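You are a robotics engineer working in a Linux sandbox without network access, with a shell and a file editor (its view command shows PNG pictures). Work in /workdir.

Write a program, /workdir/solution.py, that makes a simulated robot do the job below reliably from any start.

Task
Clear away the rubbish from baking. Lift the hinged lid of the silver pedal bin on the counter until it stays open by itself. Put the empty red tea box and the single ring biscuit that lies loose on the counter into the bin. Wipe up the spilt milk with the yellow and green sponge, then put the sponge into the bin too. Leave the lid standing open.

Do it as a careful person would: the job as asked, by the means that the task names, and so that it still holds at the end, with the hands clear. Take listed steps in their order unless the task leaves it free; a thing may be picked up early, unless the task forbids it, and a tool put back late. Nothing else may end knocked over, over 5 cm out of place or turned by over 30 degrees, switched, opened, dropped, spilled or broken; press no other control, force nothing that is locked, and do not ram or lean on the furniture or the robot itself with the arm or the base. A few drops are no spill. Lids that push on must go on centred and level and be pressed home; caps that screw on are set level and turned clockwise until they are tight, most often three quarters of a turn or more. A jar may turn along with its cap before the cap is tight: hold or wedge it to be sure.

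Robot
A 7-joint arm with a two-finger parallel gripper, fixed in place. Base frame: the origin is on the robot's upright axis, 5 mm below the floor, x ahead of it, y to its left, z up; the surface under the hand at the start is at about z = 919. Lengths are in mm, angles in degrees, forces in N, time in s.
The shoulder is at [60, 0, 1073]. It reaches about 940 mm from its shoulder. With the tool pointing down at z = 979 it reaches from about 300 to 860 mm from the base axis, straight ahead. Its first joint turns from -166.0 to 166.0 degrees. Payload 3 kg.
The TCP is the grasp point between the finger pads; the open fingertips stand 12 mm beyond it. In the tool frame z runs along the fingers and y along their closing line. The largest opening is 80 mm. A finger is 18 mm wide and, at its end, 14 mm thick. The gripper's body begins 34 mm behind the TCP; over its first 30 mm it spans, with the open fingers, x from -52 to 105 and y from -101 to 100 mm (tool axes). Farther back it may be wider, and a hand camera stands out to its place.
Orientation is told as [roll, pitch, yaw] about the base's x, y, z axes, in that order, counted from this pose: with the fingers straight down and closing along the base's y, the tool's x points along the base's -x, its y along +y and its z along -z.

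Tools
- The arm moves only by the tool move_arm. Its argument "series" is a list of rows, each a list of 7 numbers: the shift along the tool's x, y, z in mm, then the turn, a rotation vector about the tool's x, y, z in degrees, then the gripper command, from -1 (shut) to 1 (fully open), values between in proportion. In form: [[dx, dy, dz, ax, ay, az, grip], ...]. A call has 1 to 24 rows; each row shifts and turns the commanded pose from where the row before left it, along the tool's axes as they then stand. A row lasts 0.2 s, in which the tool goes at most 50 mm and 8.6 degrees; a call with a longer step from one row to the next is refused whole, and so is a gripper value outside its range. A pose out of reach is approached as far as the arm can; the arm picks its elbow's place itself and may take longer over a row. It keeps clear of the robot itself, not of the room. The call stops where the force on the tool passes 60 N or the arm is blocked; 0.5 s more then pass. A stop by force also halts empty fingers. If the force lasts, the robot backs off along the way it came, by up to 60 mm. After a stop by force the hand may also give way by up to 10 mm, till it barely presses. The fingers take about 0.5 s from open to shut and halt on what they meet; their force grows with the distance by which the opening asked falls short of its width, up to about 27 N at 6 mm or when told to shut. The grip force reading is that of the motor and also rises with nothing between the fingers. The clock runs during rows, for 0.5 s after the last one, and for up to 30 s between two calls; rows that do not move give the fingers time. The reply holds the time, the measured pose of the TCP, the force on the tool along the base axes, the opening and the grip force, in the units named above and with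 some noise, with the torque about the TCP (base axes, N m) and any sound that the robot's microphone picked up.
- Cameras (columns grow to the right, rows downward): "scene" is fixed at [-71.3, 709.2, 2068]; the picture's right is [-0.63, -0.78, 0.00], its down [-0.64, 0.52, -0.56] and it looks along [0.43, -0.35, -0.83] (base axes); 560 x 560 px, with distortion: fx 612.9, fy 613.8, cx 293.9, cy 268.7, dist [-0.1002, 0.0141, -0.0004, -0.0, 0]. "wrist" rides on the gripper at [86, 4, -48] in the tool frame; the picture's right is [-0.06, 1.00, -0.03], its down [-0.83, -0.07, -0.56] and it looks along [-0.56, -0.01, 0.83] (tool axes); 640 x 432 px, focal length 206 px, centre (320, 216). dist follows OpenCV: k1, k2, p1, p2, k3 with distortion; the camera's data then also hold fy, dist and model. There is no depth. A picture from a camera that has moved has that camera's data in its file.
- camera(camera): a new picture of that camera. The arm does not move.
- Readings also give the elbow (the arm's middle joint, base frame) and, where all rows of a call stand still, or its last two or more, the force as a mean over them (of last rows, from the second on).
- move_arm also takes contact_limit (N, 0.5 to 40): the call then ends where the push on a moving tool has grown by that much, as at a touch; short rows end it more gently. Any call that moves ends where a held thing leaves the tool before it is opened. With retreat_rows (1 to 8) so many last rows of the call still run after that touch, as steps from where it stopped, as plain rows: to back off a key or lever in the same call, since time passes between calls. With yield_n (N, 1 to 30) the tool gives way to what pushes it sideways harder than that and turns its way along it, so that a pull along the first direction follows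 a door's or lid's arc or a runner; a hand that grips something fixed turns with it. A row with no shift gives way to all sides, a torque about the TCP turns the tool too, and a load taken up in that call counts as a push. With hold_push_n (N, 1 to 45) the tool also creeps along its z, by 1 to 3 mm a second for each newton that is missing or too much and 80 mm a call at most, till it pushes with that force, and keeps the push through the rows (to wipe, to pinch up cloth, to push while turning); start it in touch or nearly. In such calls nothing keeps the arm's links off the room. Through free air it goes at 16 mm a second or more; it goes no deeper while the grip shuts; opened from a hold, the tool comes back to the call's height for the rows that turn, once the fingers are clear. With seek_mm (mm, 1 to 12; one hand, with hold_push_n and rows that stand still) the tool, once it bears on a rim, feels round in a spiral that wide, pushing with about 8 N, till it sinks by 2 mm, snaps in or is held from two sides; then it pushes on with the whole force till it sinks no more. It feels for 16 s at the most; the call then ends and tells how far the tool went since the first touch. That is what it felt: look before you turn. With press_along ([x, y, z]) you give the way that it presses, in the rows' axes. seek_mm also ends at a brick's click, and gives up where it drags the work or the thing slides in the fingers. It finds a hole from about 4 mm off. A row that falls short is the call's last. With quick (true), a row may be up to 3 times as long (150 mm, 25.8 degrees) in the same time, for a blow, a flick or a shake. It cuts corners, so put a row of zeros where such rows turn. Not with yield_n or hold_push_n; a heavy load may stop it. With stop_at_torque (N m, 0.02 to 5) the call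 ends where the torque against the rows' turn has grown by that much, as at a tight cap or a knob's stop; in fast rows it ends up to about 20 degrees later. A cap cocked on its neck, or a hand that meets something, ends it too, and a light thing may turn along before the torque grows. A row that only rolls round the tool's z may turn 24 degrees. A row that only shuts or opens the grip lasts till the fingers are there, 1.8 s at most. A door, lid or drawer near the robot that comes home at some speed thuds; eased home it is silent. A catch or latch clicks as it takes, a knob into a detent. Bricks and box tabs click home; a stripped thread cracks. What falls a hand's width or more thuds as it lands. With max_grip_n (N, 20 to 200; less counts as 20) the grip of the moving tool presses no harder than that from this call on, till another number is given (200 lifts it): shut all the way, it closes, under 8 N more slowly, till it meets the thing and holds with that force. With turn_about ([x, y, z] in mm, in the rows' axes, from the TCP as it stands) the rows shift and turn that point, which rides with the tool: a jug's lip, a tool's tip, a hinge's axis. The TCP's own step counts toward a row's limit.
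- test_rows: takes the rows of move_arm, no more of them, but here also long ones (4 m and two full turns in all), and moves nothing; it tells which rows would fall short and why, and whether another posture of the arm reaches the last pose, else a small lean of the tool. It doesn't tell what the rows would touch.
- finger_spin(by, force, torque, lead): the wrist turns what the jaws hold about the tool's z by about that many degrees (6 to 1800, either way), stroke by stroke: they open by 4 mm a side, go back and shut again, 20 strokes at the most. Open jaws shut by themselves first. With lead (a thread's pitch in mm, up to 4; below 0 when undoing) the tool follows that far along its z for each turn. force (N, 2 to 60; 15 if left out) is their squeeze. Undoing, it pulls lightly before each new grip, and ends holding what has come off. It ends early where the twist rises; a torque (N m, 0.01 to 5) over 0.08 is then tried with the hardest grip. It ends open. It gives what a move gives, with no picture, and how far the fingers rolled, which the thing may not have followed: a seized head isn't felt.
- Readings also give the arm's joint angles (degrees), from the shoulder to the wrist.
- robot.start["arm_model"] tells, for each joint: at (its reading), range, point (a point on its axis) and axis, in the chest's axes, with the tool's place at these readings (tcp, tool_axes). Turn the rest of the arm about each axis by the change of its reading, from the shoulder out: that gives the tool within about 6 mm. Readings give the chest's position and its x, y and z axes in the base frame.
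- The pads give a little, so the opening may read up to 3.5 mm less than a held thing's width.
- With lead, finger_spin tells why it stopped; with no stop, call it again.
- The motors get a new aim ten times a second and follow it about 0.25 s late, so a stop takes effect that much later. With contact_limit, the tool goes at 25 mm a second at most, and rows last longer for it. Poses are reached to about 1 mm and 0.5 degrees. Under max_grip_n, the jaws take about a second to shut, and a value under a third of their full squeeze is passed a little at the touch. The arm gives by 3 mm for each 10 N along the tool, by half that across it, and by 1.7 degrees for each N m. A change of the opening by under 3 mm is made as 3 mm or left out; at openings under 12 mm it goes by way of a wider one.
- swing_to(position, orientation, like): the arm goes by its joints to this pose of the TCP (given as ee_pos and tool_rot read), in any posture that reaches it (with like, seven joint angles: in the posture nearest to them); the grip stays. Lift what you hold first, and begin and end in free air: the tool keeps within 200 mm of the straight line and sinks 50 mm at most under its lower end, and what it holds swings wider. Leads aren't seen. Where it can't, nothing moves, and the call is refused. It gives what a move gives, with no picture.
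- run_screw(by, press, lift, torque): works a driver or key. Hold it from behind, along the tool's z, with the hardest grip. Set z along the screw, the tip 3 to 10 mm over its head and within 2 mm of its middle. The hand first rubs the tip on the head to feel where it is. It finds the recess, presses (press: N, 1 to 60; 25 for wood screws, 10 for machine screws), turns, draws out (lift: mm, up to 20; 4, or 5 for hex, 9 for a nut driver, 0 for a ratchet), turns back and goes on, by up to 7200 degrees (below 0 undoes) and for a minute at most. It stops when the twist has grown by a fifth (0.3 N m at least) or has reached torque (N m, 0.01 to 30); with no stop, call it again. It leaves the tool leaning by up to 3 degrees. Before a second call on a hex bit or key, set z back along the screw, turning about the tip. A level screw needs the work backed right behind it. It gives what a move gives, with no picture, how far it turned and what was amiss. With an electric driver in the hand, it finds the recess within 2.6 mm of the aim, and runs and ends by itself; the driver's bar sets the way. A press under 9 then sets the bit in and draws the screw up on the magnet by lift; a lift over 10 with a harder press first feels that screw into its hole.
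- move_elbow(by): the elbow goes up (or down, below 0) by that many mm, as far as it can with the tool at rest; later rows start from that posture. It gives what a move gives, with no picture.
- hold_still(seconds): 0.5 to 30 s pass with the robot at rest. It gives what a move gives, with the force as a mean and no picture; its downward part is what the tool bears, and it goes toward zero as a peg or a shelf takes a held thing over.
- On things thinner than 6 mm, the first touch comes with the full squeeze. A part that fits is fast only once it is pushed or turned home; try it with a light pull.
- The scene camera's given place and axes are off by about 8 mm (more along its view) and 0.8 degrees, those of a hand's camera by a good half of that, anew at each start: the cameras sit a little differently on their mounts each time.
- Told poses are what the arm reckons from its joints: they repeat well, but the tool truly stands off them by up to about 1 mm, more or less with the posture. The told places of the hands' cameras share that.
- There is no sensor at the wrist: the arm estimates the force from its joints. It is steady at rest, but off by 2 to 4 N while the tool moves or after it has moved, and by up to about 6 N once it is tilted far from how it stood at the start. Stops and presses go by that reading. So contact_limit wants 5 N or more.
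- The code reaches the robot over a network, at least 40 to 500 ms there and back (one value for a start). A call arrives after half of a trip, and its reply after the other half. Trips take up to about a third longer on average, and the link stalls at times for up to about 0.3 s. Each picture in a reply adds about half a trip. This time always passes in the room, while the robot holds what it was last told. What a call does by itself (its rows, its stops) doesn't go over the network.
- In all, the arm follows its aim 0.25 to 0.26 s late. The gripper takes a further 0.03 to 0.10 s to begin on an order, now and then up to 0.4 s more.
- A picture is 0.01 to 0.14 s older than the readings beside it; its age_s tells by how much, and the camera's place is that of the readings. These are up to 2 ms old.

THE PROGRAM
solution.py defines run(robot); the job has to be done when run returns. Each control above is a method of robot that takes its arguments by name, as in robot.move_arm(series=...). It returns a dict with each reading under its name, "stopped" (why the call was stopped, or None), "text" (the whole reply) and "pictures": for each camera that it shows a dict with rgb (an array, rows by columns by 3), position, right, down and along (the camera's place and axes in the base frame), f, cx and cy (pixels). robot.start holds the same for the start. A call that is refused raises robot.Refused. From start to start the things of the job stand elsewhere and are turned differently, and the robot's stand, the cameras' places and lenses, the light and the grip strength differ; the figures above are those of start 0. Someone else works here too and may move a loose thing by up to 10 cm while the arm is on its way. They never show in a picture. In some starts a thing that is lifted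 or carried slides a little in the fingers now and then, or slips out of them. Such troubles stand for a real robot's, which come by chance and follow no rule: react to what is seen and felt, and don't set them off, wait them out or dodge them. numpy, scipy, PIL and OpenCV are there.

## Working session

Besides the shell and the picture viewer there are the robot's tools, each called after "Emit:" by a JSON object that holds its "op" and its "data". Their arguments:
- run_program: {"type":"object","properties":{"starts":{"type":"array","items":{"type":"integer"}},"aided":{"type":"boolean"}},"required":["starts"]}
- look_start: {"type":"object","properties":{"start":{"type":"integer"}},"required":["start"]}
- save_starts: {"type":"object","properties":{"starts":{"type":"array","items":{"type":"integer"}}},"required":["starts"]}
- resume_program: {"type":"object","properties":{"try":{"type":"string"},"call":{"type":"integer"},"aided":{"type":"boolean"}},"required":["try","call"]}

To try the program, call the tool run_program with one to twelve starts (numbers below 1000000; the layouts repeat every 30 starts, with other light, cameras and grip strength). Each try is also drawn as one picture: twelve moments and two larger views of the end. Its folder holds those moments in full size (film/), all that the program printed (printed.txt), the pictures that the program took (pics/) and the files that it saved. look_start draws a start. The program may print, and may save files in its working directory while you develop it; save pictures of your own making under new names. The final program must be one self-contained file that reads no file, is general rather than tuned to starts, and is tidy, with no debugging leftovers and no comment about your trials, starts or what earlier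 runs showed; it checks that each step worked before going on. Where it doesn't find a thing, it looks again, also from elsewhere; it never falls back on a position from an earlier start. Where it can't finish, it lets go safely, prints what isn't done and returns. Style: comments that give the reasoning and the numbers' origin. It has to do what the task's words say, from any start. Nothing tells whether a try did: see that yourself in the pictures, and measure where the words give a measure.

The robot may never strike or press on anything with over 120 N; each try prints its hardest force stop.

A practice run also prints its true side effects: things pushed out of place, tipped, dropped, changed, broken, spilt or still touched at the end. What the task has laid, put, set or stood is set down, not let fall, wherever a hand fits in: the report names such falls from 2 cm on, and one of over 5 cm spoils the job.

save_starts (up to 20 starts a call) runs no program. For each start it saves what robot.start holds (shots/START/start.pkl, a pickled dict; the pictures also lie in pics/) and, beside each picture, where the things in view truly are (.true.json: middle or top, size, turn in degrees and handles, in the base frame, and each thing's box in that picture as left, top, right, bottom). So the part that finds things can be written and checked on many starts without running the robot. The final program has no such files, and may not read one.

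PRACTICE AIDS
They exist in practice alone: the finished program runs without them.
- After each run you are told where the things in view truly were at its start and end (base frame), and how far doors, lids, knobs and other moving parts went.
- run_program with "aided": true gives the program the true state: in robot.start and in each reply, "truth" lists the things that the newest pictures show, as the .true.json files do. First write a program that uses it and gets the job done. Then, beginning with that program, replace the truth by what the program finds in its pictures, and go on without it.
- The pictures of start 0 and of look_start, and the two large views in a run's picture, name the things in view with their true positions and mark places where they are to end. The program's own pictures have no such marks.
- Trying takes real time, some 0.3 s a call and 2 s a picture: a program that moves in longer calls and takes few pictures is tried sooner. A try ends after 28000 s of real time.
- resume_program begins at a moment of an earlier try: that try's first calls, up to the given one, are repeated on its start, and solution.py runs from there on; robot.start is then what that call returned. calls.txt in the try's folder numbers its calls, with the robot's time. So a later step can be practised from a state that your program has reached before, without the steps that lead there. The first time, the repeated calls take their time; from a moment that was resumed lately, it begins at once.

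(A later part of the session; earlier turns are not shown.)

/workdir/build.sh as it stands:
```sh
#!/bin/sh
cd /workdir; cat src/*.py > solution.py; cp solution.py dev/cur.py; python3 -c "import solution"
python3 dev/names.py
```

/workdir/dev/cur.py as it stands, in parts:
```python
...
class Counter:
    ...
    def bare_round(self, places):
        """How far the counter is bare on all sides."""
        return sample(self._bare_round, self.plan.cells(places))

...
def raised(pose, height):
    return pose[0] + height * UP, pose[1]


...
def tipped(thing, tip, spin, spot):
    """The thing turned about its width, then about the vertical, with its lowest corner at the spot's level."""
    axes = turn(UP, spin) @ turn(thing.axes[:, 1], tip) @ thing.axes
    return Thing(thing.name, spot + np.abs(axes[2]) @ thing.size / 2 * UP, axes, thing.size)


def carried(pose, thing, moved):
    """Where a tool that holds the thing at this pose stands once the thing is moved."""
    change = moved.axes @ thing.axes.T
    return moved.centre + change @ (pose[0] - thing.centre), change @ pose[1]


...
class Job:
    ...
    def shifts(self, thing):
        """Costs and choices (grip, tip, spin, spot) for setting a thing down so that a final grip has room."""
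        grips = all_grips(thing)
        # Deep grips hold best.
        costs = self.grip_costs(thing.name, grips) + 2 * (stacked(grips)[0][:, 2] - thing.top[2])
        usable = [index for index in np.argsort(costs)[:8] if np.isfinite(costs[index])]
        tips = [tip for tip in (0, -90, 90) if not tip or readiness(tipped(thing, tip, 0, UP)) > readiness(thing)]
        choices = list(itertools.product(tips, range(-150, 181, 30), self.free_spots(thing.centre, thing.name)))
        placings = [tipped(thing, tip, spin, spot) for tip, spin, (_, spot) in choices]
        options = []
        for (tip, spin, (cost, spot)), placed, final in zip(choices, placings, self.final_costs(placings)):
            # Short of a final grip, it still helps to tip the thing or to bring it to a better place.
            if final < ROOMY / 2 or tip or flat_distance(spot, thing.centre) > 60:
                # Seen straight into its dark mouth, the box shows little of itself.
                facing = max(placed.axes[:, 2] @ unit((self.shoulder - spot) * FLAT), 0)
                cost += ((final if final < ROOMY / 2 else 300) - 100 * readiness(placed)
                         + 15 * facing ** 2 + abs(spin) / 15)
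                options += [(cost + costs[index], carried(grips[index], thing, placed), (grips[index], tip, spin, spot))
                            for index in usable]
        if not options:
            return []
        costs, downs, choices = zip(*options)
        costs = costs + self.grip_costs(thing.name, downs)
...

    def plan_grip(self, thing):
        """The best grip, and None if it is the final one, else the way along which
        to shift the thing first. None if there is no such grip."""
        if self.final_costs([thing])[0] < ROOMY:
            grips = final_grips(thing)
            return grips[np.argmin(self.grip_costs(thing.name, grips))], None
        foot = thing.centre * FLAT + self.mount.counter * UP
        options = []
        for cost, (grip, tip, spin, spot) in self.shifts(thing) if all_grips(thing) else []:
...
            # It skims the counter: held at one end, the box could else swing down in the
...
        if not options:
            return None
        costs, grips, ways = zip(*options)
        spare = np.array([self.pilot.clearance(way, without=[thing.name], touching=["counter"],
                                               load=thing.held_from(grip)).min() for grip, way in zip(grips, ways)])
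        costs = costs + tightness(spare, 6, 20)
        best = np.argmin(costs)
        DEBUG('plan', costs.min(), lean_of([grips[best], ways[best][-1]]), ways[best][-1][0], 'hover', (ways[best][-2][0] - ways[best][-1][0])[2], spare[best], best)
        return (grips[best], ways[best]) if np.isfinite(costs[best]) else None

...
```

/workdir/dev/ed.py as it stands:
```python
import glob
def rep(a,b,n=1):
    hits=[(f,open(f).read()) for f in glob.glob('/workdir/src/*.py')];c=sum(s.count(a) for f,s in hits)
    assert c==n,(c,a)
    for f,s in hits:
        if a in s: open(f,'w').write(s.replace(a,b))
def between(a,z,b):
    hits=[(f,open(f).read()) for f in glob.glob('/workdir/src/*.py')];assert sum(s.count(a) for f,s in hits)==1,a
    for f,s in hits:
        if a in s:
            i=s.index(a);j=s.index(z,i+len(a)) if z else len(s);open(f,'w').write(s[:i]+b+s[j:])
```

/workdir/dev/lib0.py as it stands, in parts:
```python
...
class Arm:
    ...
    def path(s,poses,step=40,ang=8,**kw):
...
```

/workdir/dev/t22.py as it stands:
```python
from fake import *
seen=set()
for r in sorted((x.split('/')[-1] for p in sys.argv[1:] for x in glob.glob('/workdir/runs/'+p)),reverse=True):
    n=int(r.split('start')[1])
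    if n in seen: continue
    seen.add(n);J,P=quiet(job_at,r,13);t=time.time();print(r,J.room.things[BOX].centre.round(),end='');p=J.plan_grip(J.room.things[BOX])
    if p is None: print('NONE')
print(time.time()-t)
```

```bash
cd /workdir
cat > /tmp/e.py <<'EOF'
import sys; sys.path.insert(0,'/workdir/dev')
from ed import *
between('''            way = [carried(grip, thing, tipped(thing, share * tip''','''        if not options:
            return None
        costs, grips, ways''','''            shares = np.linspace(0, 1, 15)
            line = np.linspace(foot, spot, len(shares))
            # It skims the counter: held at one end, the box could else swing down in the
            # fingers. Where the counter is not bare, it goes higher than a board or the sponge.
            bare = self.room.counter.bare_round(line)
            hovers = (6, 28, 48) if bare.min() > min(bare[0] - 10, 30) else (28, 48)
            # Far out the hand cannot be righted: then the thing is drawn in before it is tipped.
            for feet in (line, spot + (line - spot) * (1 - shares[:, None]) ** 2):
                way = [carried(grip, thing, tipped(thing, share * tip, share * spin, at)) for share, at in zip(shares, feet)]
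                options += [(cost + hover, grip, [raised(pose, hover) for pose in way] + way[-1:]) for hover in hovers]
''')
rep("np.argsort(costs)[:80]","np.argsort(costs)[:50]")
EOF
python3 /tmp/e.py && ./build.sh; cd dev; python3 t22.py '031*' 024_start4 029_start5 | cut -c10-
```

```text
25 [686. 470. 947.]  # plan 4.56 [0.0, 90.0] [513.2, 267.66, 986.27] hover 28.0 13.88 0
16 [ 677. -644.  945.]NONE
12 [713. 426. 948.]  # plan -180.5 [30.0, 60.0] [693.02, 381.32, 1035.68] hover 6.0 25.11 9
11 [706. -11. 961.]  # plan -210.08 [15.0, 75.0] [663.27, 39.09, 1049.62] hover 6.0 46.78 0
10 [770. 450. 948.]  # plan -187.74 [60.0, 30.0] [661.57, 447.8, 1034.95] hover 6.0 20.41 6
5 [ 763. -113.  953.]  # plan -216.27 [60.0, 30.0] [750.41, -62.91, 1051.16] hover 6.0 19.92 0
4 [777.  -4. 955.]  # plan -171.06 [30.0, 60.0] [660.51, -39.29, 1041.46] hover 6.0 20.27 33
332397461
```

```bash
cd /workdir && ls && wc -l src/*.py && cat build.sh && cat src/10_base.py src/15_debug.py src/20_arm.py
```

```text
build.sh
dev
pics
runs
shots
solution.py
src
start0
view
    99 src/10_base.py
    66 src/15_debug.py
   180 src/20_arm.py
   233 src/30_view.py
   150 src/40_bin.py
   383 src/45_things.py
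   156 src/50_pilot.py
    85 src/60_grips.py
   656 src/70_job.py
     9 src/95_debug.py
  2017 total
#!/bin/sh
cd /workdir; cat src/*.py > solution.py; cp solution.py dev/cur.py; python3 -c "import solution"
python3 dev/names.py
import copy
import itertools
import time

import cv2
import numpy as np
from scipy import ndimage
from scipy.optimize import least_squares
from scipy.spatial.transform import Rotation

UP = np.array([0.0, 0.0, 1.0])
FLAT = np.array([1.0, 1.0, 0.0])
DOWN = np.diag([-1.0, 1.0, -1.0])   # the tool's axes at orientation [0, 0, 0]

# The robot, from its description.
NOMINAL_COUNTER = 919.0   # only a first guess: the height is measured
OPEN = 80.0               # widest opening
TIP = 12.0                # fingertips beyond the TCP
ROOMY = 80.0              # cost up to which a grip is taken: about 10 mm to spare
PALM = 34.0               # the gripper's body behind the TCP
STAND_OFF = 75.0          # from here the hand comes straight in to a grip

# The bin, measured in pictures; heights are above the counter.
BIN_RADIUS = 123.5        # over the dark ring at the rim, and the lid
BIN_WALL = 120.0
BIN_INSIDE = 115.0
BIN_RIM = 347.0
BIN_FLOOR = 24.0
HINGE = (126.0, 349.0)    # behind the middle, height
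LID_TOP = 380.0
LID_STAYS = 76.0          # degrees from which the lid stands by itself
TAB = (124.0, 145.0, 37.0, 353.0)     # from, to (before the middle), half width, top
PEDAL = (127.0, 175.0, 47.0, 44.0)


class Trouble(Exception):
    """A step did not work; the message tells what was seen or felt."""


class Hopeless(Trouble):
    """A step did not work, and beginning it again would not help."""


class Slipped(Trouble):
    """The thing in the hand is no longer there."""


# ----------------------------------------------------------------- geometry

def unit(v):
    v = np.asarray(v, float)
    return v / np.maximum(np.linalg.norm(v, axis=-1, keepdims=True), 1e-9)


def dot(a, b):
    return np.sum(a * b, axis=-1)


def flat_distance(a, b):
    return np.linalg.norm(np.asarray(a)[..., :2] - np.asarray(b)[..., :2], axis=-1)


def heading(degrees):
    a = np.radians(degrees)
    return np.stack([np.cos(a), np.sin(a), np.zeros_like(a)], axis=-1)


def bearing(v):
    return np.degrees(np.arctan2(v[..., 1], v[..., 0]))


def turn(axis, degrees):
    return Rotation.from_rotvec(unit(axis) * np.asarray(degrees)[..., None], degrees=True).as_matrix()


def turn_between(a, b):
    """Rotation vector, in degrees about the axes of a, that takes a to b."""
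    return Rotation.from_matrix(np.swapaxes(a, -1, -2) @ b).as_rotvec(degrees=True)


def angle_about(axis, a, b):
    return np.degrees(np.arctan2(dot(axis, np.cross(a, b)), dot(a, b)))


def attitude(yaw, lean=0.0, toward=None):
    """Tool axes: fingers down at this yaw, their tips then swung toward a bearing."""
    toward = yaw if toward is None else toward
    return turn(heading(toward - 90.0), lean) @ turn(UP, yaw) @ DOWN


def lattice(*axes):
    return np.array(list(itertools.product(*axes)), float)


def box_distance(half, *offsets):
    """Distance from a box of these half sizes, given the offsets from its middle."""
    beyond = [np.abs(offset) - size for offset, size in zip(offsets, half)]
    return np.sqrt(sum(np.maximum(b, 0) ** 2 for b in beyond)) + np.minimum(np.max(beyond, axis=0), 0)


import builtins
def LOG(*a):
    if __name__ == 'cur':
        builtins.print(*a)
    else:
        with open('log.txt', 'a') as f:
            builtins.print(*a, file=f)


def print(*a):
    LOG(*a)
    if __name__ != 'cur' and not a[0].startswith('done') and a[0] not in SAID and len(SAID) < 4:
        SAID.add(a[0])
        builtins.print(*a)
SAID = set()


def DEBUG(*a):
    LOG('  #', *[np.round(x, 2).tolist() if isinstance(x, (np.ndarray, float, np.floating)) and np.asarray(x).dtype != np.float32 else (np.round(np.asarray(x, float), 2).tolist() if isinstance(x, (np.ndarray, np.floating)) else x) for x in a])



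def DEBUG_REPLY(reply):
    extra = [l[:110] for l in reply['text'].split('\n')[9:] if not l.startswith(('chest', 'joints all', 'elbow'))]
    if extra:
        LOG('  !', reply['time'], reply['ee_pos'], reply['gripper_width'], extra)


import pickle
TRUTH = {}
COUNT = [0]


def DEBUG_VIEW(pilot, reply, view):
    TRUTH.update({x['name']: x for x in reply.get('truth') or []})
    m = pilot.mount
    COUNT[0] += 1
    P = dict(reply['pictures']['wrist'])
    P.update(tcp=pilot.arm.place, R=pilot.arm.axes, width=pilot.arm.width, truth=dict(TRUTH), mount=(m.shift, m.twist, m.counter, m.white),
             load=pilot.load and vars(pilot.load), bin=pilot.room.bin and vars(pilot.room.bin), things={k: vars(v) for k, v in pilot.room.things.items()})
    pickle.dump(P, open(f'v{COUNT[0]:03d}.pkl', 'wb'))
    note = ''
    if pilot.load is not None:
        t = TRUTH.get({'biscuit': 'ring biscuit'}.get(pilot.load.name, pilot.load.name))
        if t:
            note = ('load off', ((np.array(t['centre']) - pilot.arm.place) @ pilot.arm.axes - pilot.load.centre).round(1).tolist(), t.get('tilt'), pilot.arm.width, pilot.arm.reply['grasp_force'])
    DEBUG(f'view {COUNT[0]}', pilot.arm.reply['time'], pilot.arm.reply['joint angles'], *note)


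def DEBUG_LOOK(pilot):
    pilot.look()


def DEBUG_THING(name, thing):
    t = TRUTH.get({'biscuit': 'ring biscuit'}.get(name, name))
    if t:
        DEBUG('ERR', name, *(['none; true', t['centre']] if thing is None else [thing.centre - t['centre'], thing.size - t['size'] if 'size' in t else '', thing.upright, t.get('tilt')]))


def DEBUG_BIN(b):
    t = TRUTH.get('pedal bin')
    if t:
        DEBUG('ERR bin', b.foot - [*t['centre'][:2], t['foot_top_z'][0]], (b.facing - t['yaw']) % 180 - 90)


# ------------------------------------------------------------------ the arm

class Body:
    """Reach and shape of the arm with its elbow on top, for many poses at once.

    The controller keeps the arm off itself but not off the room, so every way
    is first tried on this model.
    """

    def __init__(self, start):
        model = start["arm_model"]
        point, axis = np.array(model["point"]), np.array(model["axis"])
        self.shoulder = point[1] + start["chest position"]
        upper, fore = point[3] - point[1], point[4] - point[3]
        self.upper, self.fore = np.linalg.norm(upper), np.linalg.norm(fore)
        # Both links are cranked: they stand at an angle to their own axes.
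        self.upper_crank = angle_about(axis[3], axis[2], upper)
        self.fore_crank = angle_about(axis[3], fore, axis[4])
        hand = np.array(model["tcp"]) - point[5]
        self.hand_length = hand @ axis[6]
        self.hand_offset = np.linalg.norm(hand - self.hand_length * axis[6])
        self.range = np.array(model["range"], float)
        self.range[0] = -125, 125   # farther round, the arm meets the post at the robot's back
        picture = start["pictures"]["wrist"]
        tcp, axes = pose_of(start)
        self.camera = axes.T @ (picture["position"] - tcp)
        # Balls (x, y, z, radius) in the tool frame: the palm, the flange with
        # its plug, the box on the palm's back, the camera and its stalk.
        self.hand = np.vstack([
            lattice([-8, 8], np.linspace(-89, 89, 9), [-46], [13]),
            lattice([-12, 12], np.linspace(-86, 86, 7), [-68, -90], [18]),
            lattice([0], [0], [-125, -165, -205, -245], [47]),
            [[0, -62, -122, 27], [-36, 0, -70, 24], [55, 0, -85, 18],
             [*(self.camera + [5, 0, -8]), 17]]])

    def _links(self, azimuth, lift, bend):
        """Elbow, wrist and forearm axis for angles of joints 1, 2 and 4."""
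        def along(angle):
            angle = np.radians(angle)[:, None]
            return heading(azimuth) * np.sin(angle) + UP * np.cos(angle)
        elbow = self.shoulder + self.upper * along(lift + self.upper_crank)
        wrist = elbow + self.fore * along(lift + bend - self.fore_crank)
        return elbow, wrist, along(lift + bend)

    def solve(self, places, axes):
        """Joint angles for tool poses, and the reserve (mm or degrees) to their limits."""
        pointing = axes[:, :, 2]
        flange = places - self.hand_length * pointing - self.shoulder
        forearm = unit(flange * FLAT) + UP * np.maximum(dot(pointing, unit(flange * FLAT)), 0)[:, None]
        # The wrist lies beside the tool's axis, on the side that the forearm
        # comes from; each depends on the other, so they are found in turns.
        for _ in range(10):
            side = unit(forearm - dot(forearm, pointing)[:, None] * pointing)
            wrist = flange - self.hand_offset * side
            span = np.linalg.norm(wrist, axis=1)
            cosine = (span ** 2 - self.upper ** 2 - self.fore ** 2) / (2 * self.upper * self.fore)
            fold = np.arccos(np.clip(cosine, -1, 1))
            rise = np.arctan2(self.fore * np.sin(fold), self.upper + self.fore * np.cos(fold))
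            q1 = bearing(wrist)
            q2 = np.degrees(np.arccos(wrist[:, 2] / span) - rise) - self.upper_crank
            q4 = np.degrees(fold) + self.upper_crank + self.fore_crank
            forearm = unit(0.3 * forearm + self._links(q1, q2, q4)[2])
        pitch_axis = unit(np.cross(forearm, pointing))
        q5 = angle_about(forearm, heading(q1 + 90), pitch_axis)
        q6 = angle_about(pitch_axis, forearm, pointing)
        middle = self.range[6].mean()
        q7 = (angle_about(pointing, pitch_axis, axes[:, :, 1]) - middle + 180) % 360 - 180 + middle
        q = np.stack([q1, q2, 0 * q1, q4, q5, q6, q7], axis=1)
        to_stop = np.minimum(q - self.range[:, 0], self.range[:, 1] - q)
        # Joint 4 is judged by the span instead: close to the base the arm
        # swings its elbow aside, down to a span of 185. A wrist straighter
        # than 12 degrees lets the elbow wander.
        reserve = np.min([np.delete(to_stop, 3, axis=1).min(axis=1) - 8, q6 - 12,
                          self.upper + self.fore - 6 - span, span - 185], axis=0)
        settled = np.abs(dot(pitch_axis, side)) < 0.02
        return q, np.where(settled, reserve, np.minimum(reserve, -1))

    def frames(self, q):
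        """Tool places and axes, elbows, wrists and axes of joints 5 and 6."""
        def spin(v, axis, degrees):
            return Rotation.from_rotvec(axis * degrees[:, None], degrees=True).apply(v)
        elbow, wrist, forearm = self._links(q[:, 0], q[:, 1], q[:, 3])
        pitch_axis = spin(heading(q[:, 0] + 90), forearm, q[:, 4])
        pointing = spin(forearm, pitch_axis, q[:, 5])
        closing = spin(pitch_axis, pointing, q[:, 6])
        places = wrist + self.hand_offset * np.cross(pointing, pitch_axis) + self.hand_length * pointing
        axes = np.stack([np.cross(closing, pointing), closing, pointing], axis=2)
        return places, axes, elbow, wrist, forearm, pitch_axis

    def balls(self, q):
        """Centres and radii of balls that cover elbow, forearm and hand."""
        places, axes, elbow, wrist, forearm, pitch_axis = self.frames(q)
        # (back from the wrist, out along joint 6, radius): the forearm passes
        # the wrist on one side and stands out 130 mm there.
        limb = np.array([[0, 0, 53], [0, 40, 54], [0, 82, 54], [50, 10, 50], [50, 70, 52],
                         [100, 10, 50], [100, 60, 52], [160, 35, 58], [220, 10, 60], [290, 0, 60]], float)
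        on_limb = (wrist[:, None] - limb[:, :1] * forearm[:, None] + limb[:, 1:2] * pitch_axis[:, None])
        on_hand = places[:, None] + np.einsum("nij,mj->nmi", axes, self.hand[:, :3])
        return (np.concatenate([elbow[:, None], on_limb, on_hand], axis=1),
                np.concatenate([[105], limb[:, 2], self.hand[:, 3]]))


def pose_of(reply):
    axes = Rotation.from_euler("xyz", reply["tool_rot"], degrees=True).as_matrix() @ DOWN
    return np.array(reply["ee_pos"], float), axes


def finger_balls(opening):
    """Balls over both fingers in the tool frame; they thicken toward the palm."""
    return np.array([[0, side * (opening / 2 + out), z, radius] for side in (-1, 1)
                     for out, z, radius in ((7, 2, 11), (12, -18, 14))], float)


def straight(start, goals, step, angle=8.0):
    """Poses along straight lines through the goals, at most step mm and angle apart."""
    poses = []
    place, axes = start
    for goal, goal_axes in goals:
        rotation = turn_between(axes, goal_axes)
        count = int(max(np.linalg.norm(goal - place) / step, np.linalg.norm(rotation) / angle)) + 1
        for share in np.arange(1, count + 1) / count:
            part = Rotation.from_rotvec(rotation * share, degrees=True).as_matrix()
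            poses.append((place + (goal - place) * share, axes @ part))
        place, axes = goal, goal_axes
    return poses


def stacked(poses):
    return np.array([p for p, _ in poses], float), np.array([a for _, a in poses])


class Arm:
    """Moves the robot through absolute poses and keeps its latest readings."""

    def __init__(self, robot):
        self.robot = robot
        self.opening = float(robot.start["gripper_width"])
        self._read(robot.start)

    def _read(self, reply):
        self.reply = reply
        self.place, self.axes = self.pose = pose_of(reply)
        self.width = reply["gripper_width"]

    def _send(self, rows, **options):
        grip = float(np.clip(2 * self.opening / OPEN - 1, -1, 1))
        self._read(self.robot.move_arm(series=[[*map(float, row), grip] for row in rows], **options))
        DEBUG_REPLY(self.reply)
        if "left the tool" in (self.reply["stopped"] or ""):
            raise Slipped("it slipped out of the fingers")

    def follow(self, goals, step=40.0, **options):
        """Go through the poses at step mm a row. False if stopped or short of them."""
        poses = [self.pose] + straight(self.pose, goals, step)
        rows = [[*axes.T @ (next_place - place), *turn_between(axes, next_axes)]
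                for (place, axes), (next_place, next_axes) in zip(poses, poses[1:])]
        for first in range(0, len(rows), 24):
            self._send(rows[first:first + 24], **options)
            # A row out of reach is no stop: only the pose tells of it.
            aim, _ = poses[min(first + 24, len(rows))]
            if self.reply["stopped"] or np.linalg.norm(self.place - aim) > 12:
                if not self.reply["stopped"]: DEBUG('SHORT', aim, self.place, self.reply['joint angles'], self.reply['text'][-300:])
                return False
        return True

    def move(self, goals, step=40.0, **options):
        if not self.follow(goals, step, **options):
            raise Trouble(f"the arm did not get there ({self.reply['stopped'] or 'out of reach'})")

    def jaws(self, opening):
        """Open or shut, with the gentlest grip that the jaws have."""
        self.opening = opening
        self._send([[0] * 6] * 2, max_grip_n=20)

    def raise_elbow(self, height):
        """Bring the elbow back on top, as the model has it; turning lets it drift aside."""
        missing = height - self.reply["elbow"][2]
        if missing > 3:
            self._read(self.robot.move_elbow(by=float(missing)))
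```

```bash
cd /workdir && cat src/60_grips.py src/50_pilot.py
```

```text
# ------------------------------------------------------------ ways to take hold

def tool_axes(closing, pointing):
    return np.stack([np.cross(closing, pointing), closing, pointing], axis=1)


def platform(thing):
    """The middle of what is level on top; on a box that stands on end, of its label."""
    if thing.name == BOX:
        return thing.top - 0.15 * thing.size[2] * thing.axes[:, 2] * FLAT
    return thing.top


def readiness(thing):
    """2 if the thing lies as it is wanted, 1 if a quarter turn about its width gets it there.

    The box is wanted on end, the sponge with its foam down.
    """
    if thing.name == BOX:
        return (2, 0, 1)[thing.upright]
    return 2 if thing.axes[2, 2] > 0.9 else int(thing.upright == 0)


def tipped(thing, tip, spin, spot):
    """The thing turned about its width, then about the vertical, with its lowest corner at the spot's level."""
    axes = turn(UP, spin) @ turn(thing.axes[:, 1], tip) @ thing.axes
    return Thing(thing.name, spot + np.abs(axes[2]) @ thing.size / 2 * UP, axes, thing.size)


def carried(pose, thing, moved):
    """Where a tool that holds the thing at this pose stands once the thing is moved."""
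    change = moved.axes @ thing.axes.T
    return moved.centre + change @ (pose[0] - thing.centre), change @ pose[1]


def final_grips(thing):
    """Upright grips on the middle of a thing that lies ready, for the bin."""
    if readiness(thing) < 2:
        return []
    if thing.name == BOX:
        # Just the pads' length of it, so that it hangs as deep as can be.
        return [(platform(thing) - 6 * UP, tool_axes(side * thing.axes[:, 1], -UP)) for side in (-1, 1)]
    return [grip for grip in all_grips(thing) if grip[1][2, 2] < -0.9999]


def all_grips(thing):
    """Grips from above across each level side that fits the jaws, leaning about that side."""
    if thing.name == BISCUIT:
        sides = heading(np.arange(0.0, 180, 15))
    else:
        # Across the box's height one pad would find only its open mouth.
        sides = [thing.axes[:, i] for i in ((1,) if thing.name == BOX else (1, 2)) if i != thing.upright]
    grips = []
    for side, sign, end in itertools.product(sides, (-1, 1), (-1, 1)):
        along = end * np.cross(side, UP)
        if thing.name == BOX and along @ thing.axes[:, 2] < -0.9:
            continue   # that corner of the standing box is all flap
        for lean in (0, 15, 30, 37, 45, 60) if thing.name == BOX else (0, 12, 24, 36):
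            cos, sin, _ = heading(float(lean))
            if thing.name == BOX:
                # Below the flaps (30 mm), as deep as the palm allows: it comes within 3 mm of
                # the box. It is free to lean only round a top corner; the flap there is set in by 3 mm.
                length = np.abs(along @ thing.axes) @ thing.size
                places = [thing.top - (length / 2 - inset) * along - min((PALM - 3 - 9 * sin) / cos, 40) * UP
                          for inset in ((12,) if lean else (15, length / 2 - 10))]
            else:
                # Pads on the thing's waist, or it is squeezed out downward; the
                # tips' lowest corner stays 2.5 mm over the counter.
                lowest = 2.5 + TIP * cos + 9 * sin - thing.height / 2
                places = [thing.centre + max(4, lowest, thing.height / 2 - 18) * UP - 5 * sin * along]
            grips += [(place, tool_axes(sign * side, along * sin - UP * cos)) for place in places]
    return grips


def fingertip(axes, direction, finger=0):
    """From the TCP to the point of the fingertips that lies farthest in this
    direction: of the shut pair, or of the open finger on side -1 or 1."""
    half = [9, 7 if finger else 14, 0]
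    return axes @ ([0, finger * (OPEN / 2 + 7), TIP] + np.clip(4 * direction @ axes, -1, 1) * half)


def lean_of(poses):
    return np.degrees(np.arccos(np.clip(-stacked(poses)[1][:, 2, 2], -1, 1)))


# ------------------------------------------------------- moving about the room

class Room:
    """What is known to stand where."""

    def __init__(self, mount):
        self.mount = mount
        self.counter = self.bin = self.bowl = None
        self.things = {}

    def distance(self, points, without):
        """Distance from the nearest solid, leaving out those named."""
        up = points[..., 2] - self.mount.counter
        solids = {name: thing.distance for name, thing in self.things.items()}
        solids["counter"] = lambda _: up
        if self.bin is not None:
            solids.update(bin=self.bin.distance, lid=self.bin.lid_distance)
        if self.bowl is not None:
            solids["bowl"] = lambda _: box_distance([self.bowl[2] + 3, 0.82 * self.bowl[2]],
                                                    flat_distance(points, self.bowl), up)
        return np.min([np.full(up.shape, 1000.0)]
                      + [solid(points) for name, solid in solids.items() if name not in without], axis=0)


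def backed_off(pose, distance):
    place, axes = pose
    return place - distance * axes[:, 2], axes


def raised(pose, height):
    return pose[0] + height * UP, pose[1]


def apart(a, b):
    """How far two poses differ, in mm and degrees together."""
    return np.linalg.norm(a[0] - b[0]) + np.linalg.norm(turn_between(a[1], b[1]))


def tightness(clearance, needed, wanted):
    """Cost of passing this close: none from wanted on, 100 at needed, endless under it."""
    share = np.clip((wanted - clearance) / (wanted - needed), 0, 1)
    return np.where(clearance < needed, np.inf, 100 * share ** 2)


class Pilot:
    """Takes the hand, and what it holds, through the room without touching it."""

    def __init__(self, robot):
        self.robot, self.arm, self.body = robot, Arm(robot), Body(robot.start)
        self.mount = Mount()
        self.room = Room(self.mount)
        self.load = None   # the thing in the hand, in the tool frame

    def clearance(self, poses, opening=None, without=(), touching=(), load=None):
        """Room to spare at each pose; -1000 if out of reach. Solids in without are
        left out; those in touching only for the fingers and their load."""
        places, axes = stacked(poses)
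        q, reserve = self.body.solve(places, axes)
        spare = np.full(len(q), -1000.0)
        reached = reserve > 0
        if reached.any():
            centres, radii = self.body.balls(q[reached])
            ends = finger_balls(self.arm.width if opening is None else opening)
            if load or self.load:
                ends = np.vstack([ends, (load or self.load).balls()])
            on_ends = places[reached, None] + np.einsum("nij,mj->nmi", axes[reached], ends[:, :3])
            # The controller doesn't know of the load: keep it off the robot's own trunk.
            trunk = box_distance([110, self.body.shoulder[2] + 80],
                                 flat_distance(on_ends, self.body.shoulder), on_ends[..., 2])
            spare[reached] = np.minimum(
                (self.room.distance(centres, without) - radii).min(axis=1),
                (np.minimum(self.room.distance(on_ends, (*without, *touching)), trunk) - ends[:, 3]).min(axis=1))
        return spare

    def least_clearance(self, ways, **options):
        """The least room to spare along each of several lists of poses."""
        spare = self.clearance([pose for way in ways for pose in way], **options)
        return np.minimum.reduceat(spare, np.cumsum([0] + [len(way) for way in ways[:-1]]))

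    def effort(self, poses):
        """Cost of poses that are far from the present one, or twist the wrist far."""
        q, _ = self.body.solve(*stacked([self.arm.pose, *poses]))
        twist = np.abs(q[1:, [4, 6]] - self.body.range[[4, 6]].mean(axis=1))
        return np.abs(q[1:] - q[0]).sum(axis=1) / 30 + np.sum((twist / [40, 70]) ** 2, axis=1)

    def _by_joints(self, stations):
        """Poses through the stations with all joints turning evenly. Unlike a
        straight line, such a way stays in reach if its stations are."""
        q, _ = self.body.solve(*stacked(stations))
        # 3 degrees at the shoulder or elbow move the tool by about 40 mm.
        counts = [int(np.max(np.abs(b - a) / [3, 3, 3, 4, 7, 7, 7])) + 2 for a, b in zip(q, q[1:])]
        angles = np.vstack([q[:1]] + [np.linspace(a, b, count)[1:] for a, b, count in zip(q, q[1:], counts)])
        return list(zip(*self.body.frames(angles)[:2]))

    def _detours(self, pose):
        """Stations to pass near one end of a way: none, above it, or drawn in toward the robot."""
        azimuth = bearing(pose[0] - self.body.shoulder)
        foot = self.body.shoulder * FLAT + self.mount.counter * UP
        stations = [raised(pose, 80), raised(pose, 220), backed_off(pose, 120)]
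        stations += [(foot + radius * heading(azimuth + aside) + height * UP, attitude(azimuth + aside, 10))
                     for radius, aside, height in ((400, 0, 250), (400, 0, 500), (480, -30, 500))]
        return [[]] + [[station] for station, spare in zip(stations, self.clearance(stations)) if spare > 15]

    def travel(self, goal):
        """Go to the goal by the shortest way that leaves room. With a load, ways that
        stay over the counter come first, so that nothing can fall to the floor."""
        best, best_cost = None, np.inf
        for first, last in itertools.product(self._detours(self.arm.pose), self._detours(goal)):
            way = self._by_joints([self.arm.pose, *first, *last, goal])
            places, spare = stacked(way)[0], self.clearance(way)
            gone = np.cumsum(np.linalg.norm(np.diff(places, axis=0, prepend=places[:1]), axis=1))
            # 35 mm to spare, or near its ends no less than the ends have.
            wanted = np.minimum(np.minimum(spare[0] + gone / 4, spare[-1] + (gone[-1] - gone) / 4), 35)
            cost = gone[-1] + 5 * len(way) + 30 * np.maximum(wanted - spare, 0).max()
            if self.load is not None:
                cost += np.maximum(100 - self.room.counter.inside(places), 0).max()
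            if cost < best_cost and np.all(spare > np.minimum(wanted, 18) - 4):
                best, best_cost = way, cost
        if best is None:
            raise Trouble("no free way was found")
        self.arm.move(best[1:-1] + [goal], step=48)
        self.settle()

    def settle(self):
        q, _ = self.body.solve(*stacked([self.arm.pose]))
        self.arm.raise_elbow(self.body.frames(q)[2][0, 2])

    def look(self):
        """A view from where the hand is."""
        time.sleep(0.2)   # a picture may be 0.14 s older than the pose that comes with it
        reply = self.robot.camera(camera="wrist")
        view = View(reply["pictures"]["wrist"], self.mount, self.arm.pose, self.arm.width)
        if self.load is not None:
            view.hide(self.load.seen_from(self.arm.pose).corners(8))
        DEBUG_VIEW(self, reply, view)
        return view

    def look_at(self, point, yaw=0.0, slant=15.0, distance=300.0):
        """A view of the point from as near as there is room to this distance, this slant
        from the vertical and this yaw from the arm's own direction."""
        azimuth = bearing(point - self.body.shoulder)
        # The point is to show midway between the picture's top and the fingers, or their load.
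        off_axis = 18 if self.load is None else 7
        sight = turn([0, 1, 0], -off_axis) @ UP
        changes = lattice(range(-60, 61, 20), range(-36, 37, 12), [0, 70, 140, 220])
        poses = []
        for more_yaw, more_slant, farther in changes:
            axes = attitude(azimuth + yaw + more_yaw, slant - off_axis + more_slant)
            poses.append((point - axes @ (self.body.camera + (distance + farther) * sight), axes))
        cost = np.sum((changes / [10, 5, 25]) ** 2, axis=1) + tightness(self.clearance(poses), 20, 40)
        if np.isinf(cost.min()):
            raise Trouble("there is no room to look from")
        self.travel(poses[np.argmin(cost)])
        return self.look()
```

```bash
cd /workdir && sed -n 1,340p src/70_job.py
```

```text
# --------------------------------------------------------------------- the job

class Job:
    """The steps of the job. Each raises Trouble if it did not work, and can be begun again."""

    def __init__(self, robot):
        self.pilot = pilot = Pilot(robot)
        self.arm, self.room, self.mount = pilot.arm, pilot.room, pilot.mount
        self.shoulder = pilot.body.shoulder
        self.middle = self.shoulder + 350 * heading(15.0)   # of what the arm can reach
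        self.surveyed = False
        self.milk = None
        self.sizes = {}
        self.binned = set()
        self.lost = {}         # where things slipped out of the hand
        self.arcs = itertools.cycle([np.arange(-60.0, 91, 30), np.arange(75.0, -76, -30)])
        self.sides = itertools.cycle([60, -60, 30, -30])
        self.taken_at = None   # the grip in which the load was taken

    # ---- looking

    def sweep(self):
        """Views of the whole counter from an arc 120 mm above the shut bin;
        each sweep looks from between the places of the one before."""
        views = []
        # On a plain circle, the counter's height could not be told from the camera's place.
        for azimuth, (out, yaw) in zip(next(self.arcs), itertools.cycle(((-45, 15), (45, 15), (-45, -15), (45, -15)))):
            poses = [(self.shoulder + (radius + out) * heading(azimuth) + 350 * UP, attitude(azimuth + yaw, -12))
                     for radius in (420, 360, 300)]
            self.pilot.travel(poses[np.argmax(np.minimum(self.pilot.clearance(poses), 40))])
            views.append(self.pilot.look())
        return views

    def past_bin(self, view):
        """The view without the bin, whose steel mirrors the things round it."""
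        return view.without(self.room.bin.corners())

    def of_counter(self, view):
        """The view without anything that is known to stand on the counter."""
        return self.past_bin(view).without(*[thing.corners(4) for thing in self.room.things.values()])

    def take_stock(self, views):
        """Measure the counter in these views and find the rubbish and the milk on it."""
        room = self.room
        clear = [self.past_bin(view) for view in views]
        room.things, self.sizes = {}, {}
        for name in (BOX, SPONGE):
            self.spot(name, clear, self.shoulder, 1000)
        room.counter = Counter(clear, self.middle, room.things.values())
        self.spot(BISCUIT, clear, self.shoulder, 1000)
        spots = lattice(*[range(-804, 805, 12)] * 2) + room.bin.foot[:2]
        room.bowl = find_bowl(clear, spots[(room.counter.inside(spots) > 0)
                                           & (flat_distance(spots, room.bin.foot) > 240)])
        self.milk = find_milk([self.of_counter(view) for view in views], room, self.shoulder)

    def survey(self):
        """Find the bin, the bowl, the rubbish and the milk, and how the camera truly sits."""
        room, mount = self.room, self.mount
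        if room.bin is None:
            self.arm.move([raised(self.arm.pose, max(self.shoulder[2] + 340 - self.arm.place[2], 0))])
        far = self.sweep()
        mount.balance(far)
        mount.calibrate(far, self.middle, 800)
        spots = lattice(*[range(-848, 849, 16)] * 2)
        room.bin = find_bin(far, spots[np.abs(np.linalg.norm(spots, axis=1) - 620) < 220] + self.shoulder[:2])
        if room.bin is None:
            raise Trouble("the bin is not seen")
        self.take_stock(far)
        # From one height and lean, a camera that sits higher looks like a counter that
        # lies lower. Closer views at other slants settle it, and show the milk free of glare.
        target = self.milk.mean(axis=0) if self.milk is not None else self.free_spots(self.middle)[0][1]
        near = [self.pilot.look_at(target, yaw, slant) for yaw, slant in ((70, 25), (0, 40), (-70, 15), (0, -15))]
        mount.calibrate([self.past_bin(view) for view in far + near], self.middle, 800)
        room.bin = find_bin(far, room.bin.foot[None, :2]) or room.bin
        self.take_stock(far + near)
        self.surveyed = True
        DEBUG('mount', mount.shift, mount.twist, mount.counter)
        DEBUG_BIN(room.bin)
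        missing = [name for name in (BOX, BISCUIT, SPONGE) if name not in room.things] + ["milk"] * (self.milk is None)
        if missing:
            raise Trouble("not seen: " + ", ".join(missing))

    def bin_has_moved(self, view, tolerance):
        """Find the bin again near its last place. If it clearly stands elsewhere, note that."""
        room, old = self.room, self.room.bin
        found = find_bin([view], lattice(*[range(-120, 121, 12)] * 2) + old.foot[:2], old)
        if found: DEBUG_BIN(found)
        if found is None or flat_distance(found.foot, old.foot) < tolerance:
            return False
        room.bin = found
        for name in self.binned & set(room.things):
            room.things[name] = room.things[name].held_from(old.pose).seen_from(found.pose)
        return True

    def spot(self, name, views, near, within, base=None, same_side_up=False):
        """Find a thing in these views, on the counter or the level base, and note it in the room."""
        room = self.room
        base = self.mount.counter if base is None else base
        if name == BISCUIT:
            def allowed(places):
                # Biscuits that are kept on a plate or in the bowl have no bare counter round them.
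                return (flat_distance(places, near) < within) & (
                    (base > self.mount.counter) | room.counter.amid_bare(places))
            thing = find_ring(views, near, within, base, allowed)
        else:
            thing = find_block(views, name, near, within, base, self.sizes.get(name),
                               room.things.get(name), same_side_up)
        if thing is not None:
            room.things[name] = thing
            self.sizes.setdefault(name, thing.size)
        DEBUG_THING(name, thing)
        return thing

    def look_closely(self, name, foot):
        """Views that show the thing on the counter near this place; none if it is not there."""
        expected = self.room.things.get(name)
        views = [self.past_bin(self.pilot.look_at(foot + 30 * UP, distance=330))]
        thing = self.spot(name, views, foot, 300)
        if thing is None or not thing.lies_as(expected):
            # From one side alone, it may be hidden, or seem to lie another way.
            aim = foot + 30 * UP if thing is None else thing.centre
            views.append(self.past_bin(self.pilot.look_at(aim, next(self.sides), 30)))
            thing = self.spot(name, views, foot, 300)
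        return views if thing else []

    def find(self, name):
        """Look for a thing where it was last, then in the bin, then all over the counter.
        Gives close views of it, or None if it is in the bin."""
        room = self.room
        for sweeps_left in (2, 1, 0):
            last = room.things[name].centre if name in room.things else self.lost.get(name)
            if last is not None:
                foot = last * FLAT + self.mount.counter * UP
                if flat_distance(foot, room.bin.foot) > BIN_INSIDE:
                    views = self.look_closely(name, foot)
                    if views:
                        return views
                if flat_distance(foot, room.bin.foot) < 2 * BIN_RADIUS and self.find_in_bin(name):
                    self.binned.add(name)
                    return None
                room.things.pop(name, None)
            if sweeps_left:
                self.spot(name, [self.past_bin(view) for view in self.sweep()], self.shoulder, 1000)
        raise Hopeless("it is not seen")

    def find_in_bin(self, name, views=None):
        """Find a thing on the bin's floor or on what is in there."""
        bin_ = self.room.bin
        views = views or [self.pilot.look_at(bin_.foot + 100 * UP, slant=slant, distance=350) for slant in (0, 12)]
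        views = [view.through(bin_.foot + BIN_INSIDE * heading(np.arange(0.0, 360, 10)) + BIN_RIM * UP)
                 if view.place[2] > bin_.foot[2] + BIN_RIM + 60 else view for view in views]
        levels = [self.room.things[other].top[2] for other in self.binned - {name} if other in self.room.things]
        return any(self.spot(name, views, bin_.foot, 100, base)
                   for base in sorted(levels, reverse=True) + [bin_.foot[2] + BIN_FLOOR])

    # ---- the lid

    def lid_ways(self):
        """Ways for the shut fingers from before the tab, under it, and up along its arc."""
        bin_ = self.room.bin
        askew = (bearing(bin_.foot - self.shoulder) - bin_.facing + 180) % 360 - 180
        # The fingertips' upper corner runs 5 mm outside the lid's edge, under the tab.
        radius = HINGE[0] + BIN_RADIUS + 7.5
        for last, lean, swing, share in itertools.product((90, 86, 82), (48, 55, 65), (22, 32, 42), (0, 0.5)):
            way = []
            for angle in np.linspace(-6, last, 25):
                done = max(angle, 0) / last
                axes = attitude(bin_.facing + share * done * askew, lean + swing * done)
                way.append((bin_.hinge + radius * bin_.along_lid(angle) - axes @ [-9, 0, TIP], axes))
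            before, after = [(place - distance * bin_.back, axes)
                             for (place, axes), distance in ((way[0], 50), (way[-1], 80))]
            yield 10 * (90 - last) + abs(lean - 55) + swing / 5 + 10 * share, last, [before, *way, after]

    def look_at_bin(self):
        """Look at the bin from its front and note the lid's angle and the bin's place."""
        bin_ = self.room.bin
        view = self.pilot.look_at(bin_.foot + 260 * UP - 60 * bin_.back, slant=38, distance=380)
        bin_.lid = find_lid(view, bin_)
        # This one view is good to about 4 mm, the many of the survey to 1 mm.
        if self.bin_has_moved(view, 7):
            self.room.bin.lid = find_lid(view, self.room.bin)

    def open_lid(self):
        pilot, arm = self.pilot, self.arm
        self.look_at_bin()
        if self.room.bin.lid >= LID_STAYS:
            return
        arm.jaws(0)
        costs, angles, ways = zip(*self.lid_ways())
        costs = costs + tightness(pilot.least_clearance(ways, without=["lid"], touching=["bin"]), 3, 8)
        if np.isinf(costs.min()):
            raise Trouble("the lid's tab is out of reach")
        before, under, *arc, after = ways[np.argmin(costs)]
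        DEBUG('lid way', angles[np.argmin(costs)], costs.min())
        pilot.travel(before)
        if not arm.follow([under], step=5, contact_limit=8):
            arm.move([before])
            raise Trouble("the fingers met something on their way under the tab")
        # The lid takes a few newtons; much more would shove the bin.
        if not arm.follow(arc, step=20, contact_limit=20):
            passed = int(np.argmin([np.linalg.norm(place - arm.place) for place, _ in arc]))
            arm.move([*arc[:passed][::-1], under, before], step=10)
            raise Trouble("the lid did not go all the way")
        self.room.bin.lid = angles[np.argmin(costs)]
        arm.move([after], step=20)
        arm.jaws(OPEN)
        self.look_at_bin()
        if self.room.bin.lid < LID_STAYS:
            raise Trouble("the lid is not seen standing open")

    # ---- taking things

    def room_round(self, spots, name=None):
        """How free the counter is round these places, of all but the named thing:
        55 is just enough to stand the box there, 130 is plenty."""
        room = self.room
        low = room.distance(spots, ["counter", name])
        if self.milk is not None:
            low = np.minimum(low, flat_distance(spots[:, None], self.milk[::5]).min(axis=1))
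        # The bare patch shows about 20 mm too small. Low things count least; beside
        # the tall bin the hand needs more room, and what falls over the edge is lost.
        return np.min([room.counter.bare_round(spots) + 20, 1.5 * low - 25,
                       room.bin.distance(spots) - 80, 0.8 * room.counter.inside(spots)], axis=0)

    def unhandiness(self, spots):
        """Cost of places far from 560 mm off the shoulder, where the hand can lean every way."""
        return ((flat_distance(spots, self.shoulder) - 560) / 40) ** 2

    def free_spots(self, near, name=None):
        """Costs and places on the bare counter with room to set a thing down, the handiest first."""
        spots = lattice(*[range(-720, 721, 30)] * 2, [self.mount.counter]) + self.shoulder * FLAT
        cost = (tightness(self.room_round(spots, name), 55, 130) + self.unhandiness(spots)
                + (flat_distance(spots, near) / 50) ** 2)
        chosen = []
        while len(chosen) < 10 and np.isfinite(cost.min()):
            chosen.append((cost.min(), spots[np.argmin(cost)]))
            cost[flat_distance(spots, chosen[-1][1]) < 70] = np.inf
        if not chosen:
            raise Trouble("no free place is seen on the counter")
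        return chosen

    def grip_costs(self, name, grips):
        """Cost of coming in to, or leaving, each of these grips with open jaws."""
        ways = [[backed_off(grip, distance) for distance in (0, 35, STAND_OFF)] for grip in grips]
        pilot = self.pilot
        costs = (tightness(pilot.least_clearance(ways, opening=OPEN, without=[name, "counter"]), 6, 35)
                 + pilot.effort(grips) + (lean_of(grips) / 20) ** 2)
        return costs + tightness(pilot.clearance(grips, without=[name], touching=["counter"]), 8, 12)

    def final_costs(self, things):
        """For each of these placings of one thing, the cost of its best final grip."""
        grips = [final_grips(thing) for thing in things]
        costs = iter(self.grip_costs(things[0].name, sum(grips, [])) if any(grips) else [])
        return np.array([min(itertools.islice(costs, len(some)), default=np.inf) for some in grips])

    def shifts(self, thing):
        """Costs and choices (grip, tip, spin, spot) for setting a thing down so that a final grip has room."""
        grips = all_grips(thing)
        # Deep grips hold best.
        costs = self.grip_costs(thing.name, grips) + 2 * (stacked(grips)[0][:, 2] - thing.top[2])
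        usable = [index for index in np.argsort(costs)[:8] if np.isfinite(costs[index])]
        tips = [tip for tip in (0, -90, 90) if not tip or readiness(tipped(thing, tip, 0, UP)) > readiness(thing)]
        choices = list(itertools.product(tips, range(-150, 181, 30), self.free_spots(thing.centre, thing.name)))
        placings = [tipped(thing, tip, spin, spot) for tip, spin, (_, spot) in choices]
        options = []
        for (tip, spin, (cost, spot)), placed, final in zip(choices, placings, self.final_costs(placings)):
            # Short of a final grip, it still helps to tip the thing or to bring it to a better place.
            if final < ROOMY / 2 or tip or flat_distance(spot, thing.centre) > 60:
                # Seen straight into its dark mouth, the box shows little of itself.
                facing = max(placed.axes[:, 2] @ unit((self.shoulder - spot) * FLAT), 0)
                cost += ((final if final < ROOMY / 2 else 300) - 100 * readiness(placed)
                         + 15 * facing ** 2 + abs(spin) / 15)
                options += [(cost + costs[index], carried(grips[index], thing, placed), (grips[index], tip, spin, spot))
                            for index in usable]
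        if not options:
            return []
        costs, downs, choices = zip(*options)
        costs = costs + self.grip_costs(thing.name, downs)
        return [(costs[index], choices[index]) for index in np.argsort(costs)[:50] if np.isfinite(costs[index])]

    def plan_grip(self, thing):
        """The best grip, and None if it is the final one, else the way along which
        to shift the thing first. None if there is no such grip."""
        if self.final_costs([thing])[0] < ROOMY:
            grips = final_grips(thing)
            return grips[np.argmin(self.grip_costs(thing.name, grips))], None
        foot = thing.centre * FLAT + self.mount.counter * UP
        options = []
        for cost, (grip, tip, spin, spot) in self.shifts(thing) if all_grips(thing) else []:
            shares = np.linspace(0, 1, 15)
            line = np.linspace(foot, spot, len(shares))
            # It skims the counter: held at one end, the box could else swing down in the
            # fingers. Where the counter is not bare, it goes higher than a board or the sponge.
            bare = self.room.counter.bare_round(line)
            hovers = (6, 28, 48) if bare.min() > min(bare[0] - 10, 30) else (28, 48)
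            # Far out the hand cannot be righted: then the thing is drawn in before it is tipped.
            for feet in (line, spot + (line - spot) * (1 - shares[:, None]) ** 2):
                way = [carried(grip, thing, tipped(thing, share * tip, share * spin, at)) for share, at in zip(shares, feet)]
                options += [(cost + hover, grip, [raised(pose, hover) for pose in way] + way[-1:]) for hover in hovers]
        if not options:
            return None
        costs, grips, ways = zip(*options)
        spare = np.array([self.pilot.clearance(way, without=[thing.name], touching=["counter"],
                                               load=thing.held_from(grip)).min() for grip, way in zip(grips, ways)])
        costs = costs + tightness(spare, 6, 20)
        best = np.argmin(costs)
        DEBUG('plan', costs.min(), lean_of([grips[best], ways[best][-1]]), ways[best][-1][0], 'hover', (ways[best][-2][0] - ways[best][-1][0])[2], spare[best], best)
        return (grips[best], ways[best]) if np.isfinite(costs[best]) else None

    def approach(self, name, views, aim, final):
        """Bring the hand over a thing that the views show, and look again.
        Gives the grip as all views have it, or None if the thing has been moved."""
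        before = self.room.things[name]
        self.pilot.travel(backed_off(aim, STAND_OFF))
        view = self.past_bin(self.pilot.look())
        if not before.lies_as(self.spot(name, [view], before.centre, 150, same_side_up=True)):
            return None
        thing = self.spot(name, [*views, view], before.centre, 15, same_side_up=True) or before
        return min(final_grips(thing) if final else all_grips(thing), key=lambda grip: apart(grip, aim))

    def pick_up(self, name, grip):
        pilot, arm, thing = self.pilot, self.arm, self.room.things[name]
        above = backed_off(grip, STAND_OFF)
        arm.move([above], step=20)
        arm.follow([grip], step=5, contact_limit=6)
        if np.linalg.norm(arm.place - grip[0]) < 4:
            arm.jaws(0)
            # The sponge is squeezed to under half its width; the others keep theirs.
            width = np.abs(grip[1][:, 1] @ thing.axes).argmax()
            DEBUG('gripped', name, arm.width, arm.reply['grasp_force'], thing.size[width])
            if (0.3 if name == SPONGE else 0.8) < arm.width / thing.size[width] < 1.2:
                pilot.load, self.taken_at = self.room.things.pop(name).held_from(arm.pose), grip
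                return
        arm.jaws(OPEN)
        arm.move([above], step=20)
        raise Trouble("the fingers did not close round it")

    def let_go(self):
        """Open the jaws, and note where the load then is."""
        load, self.pilot.load = self.pilot.load, None
```

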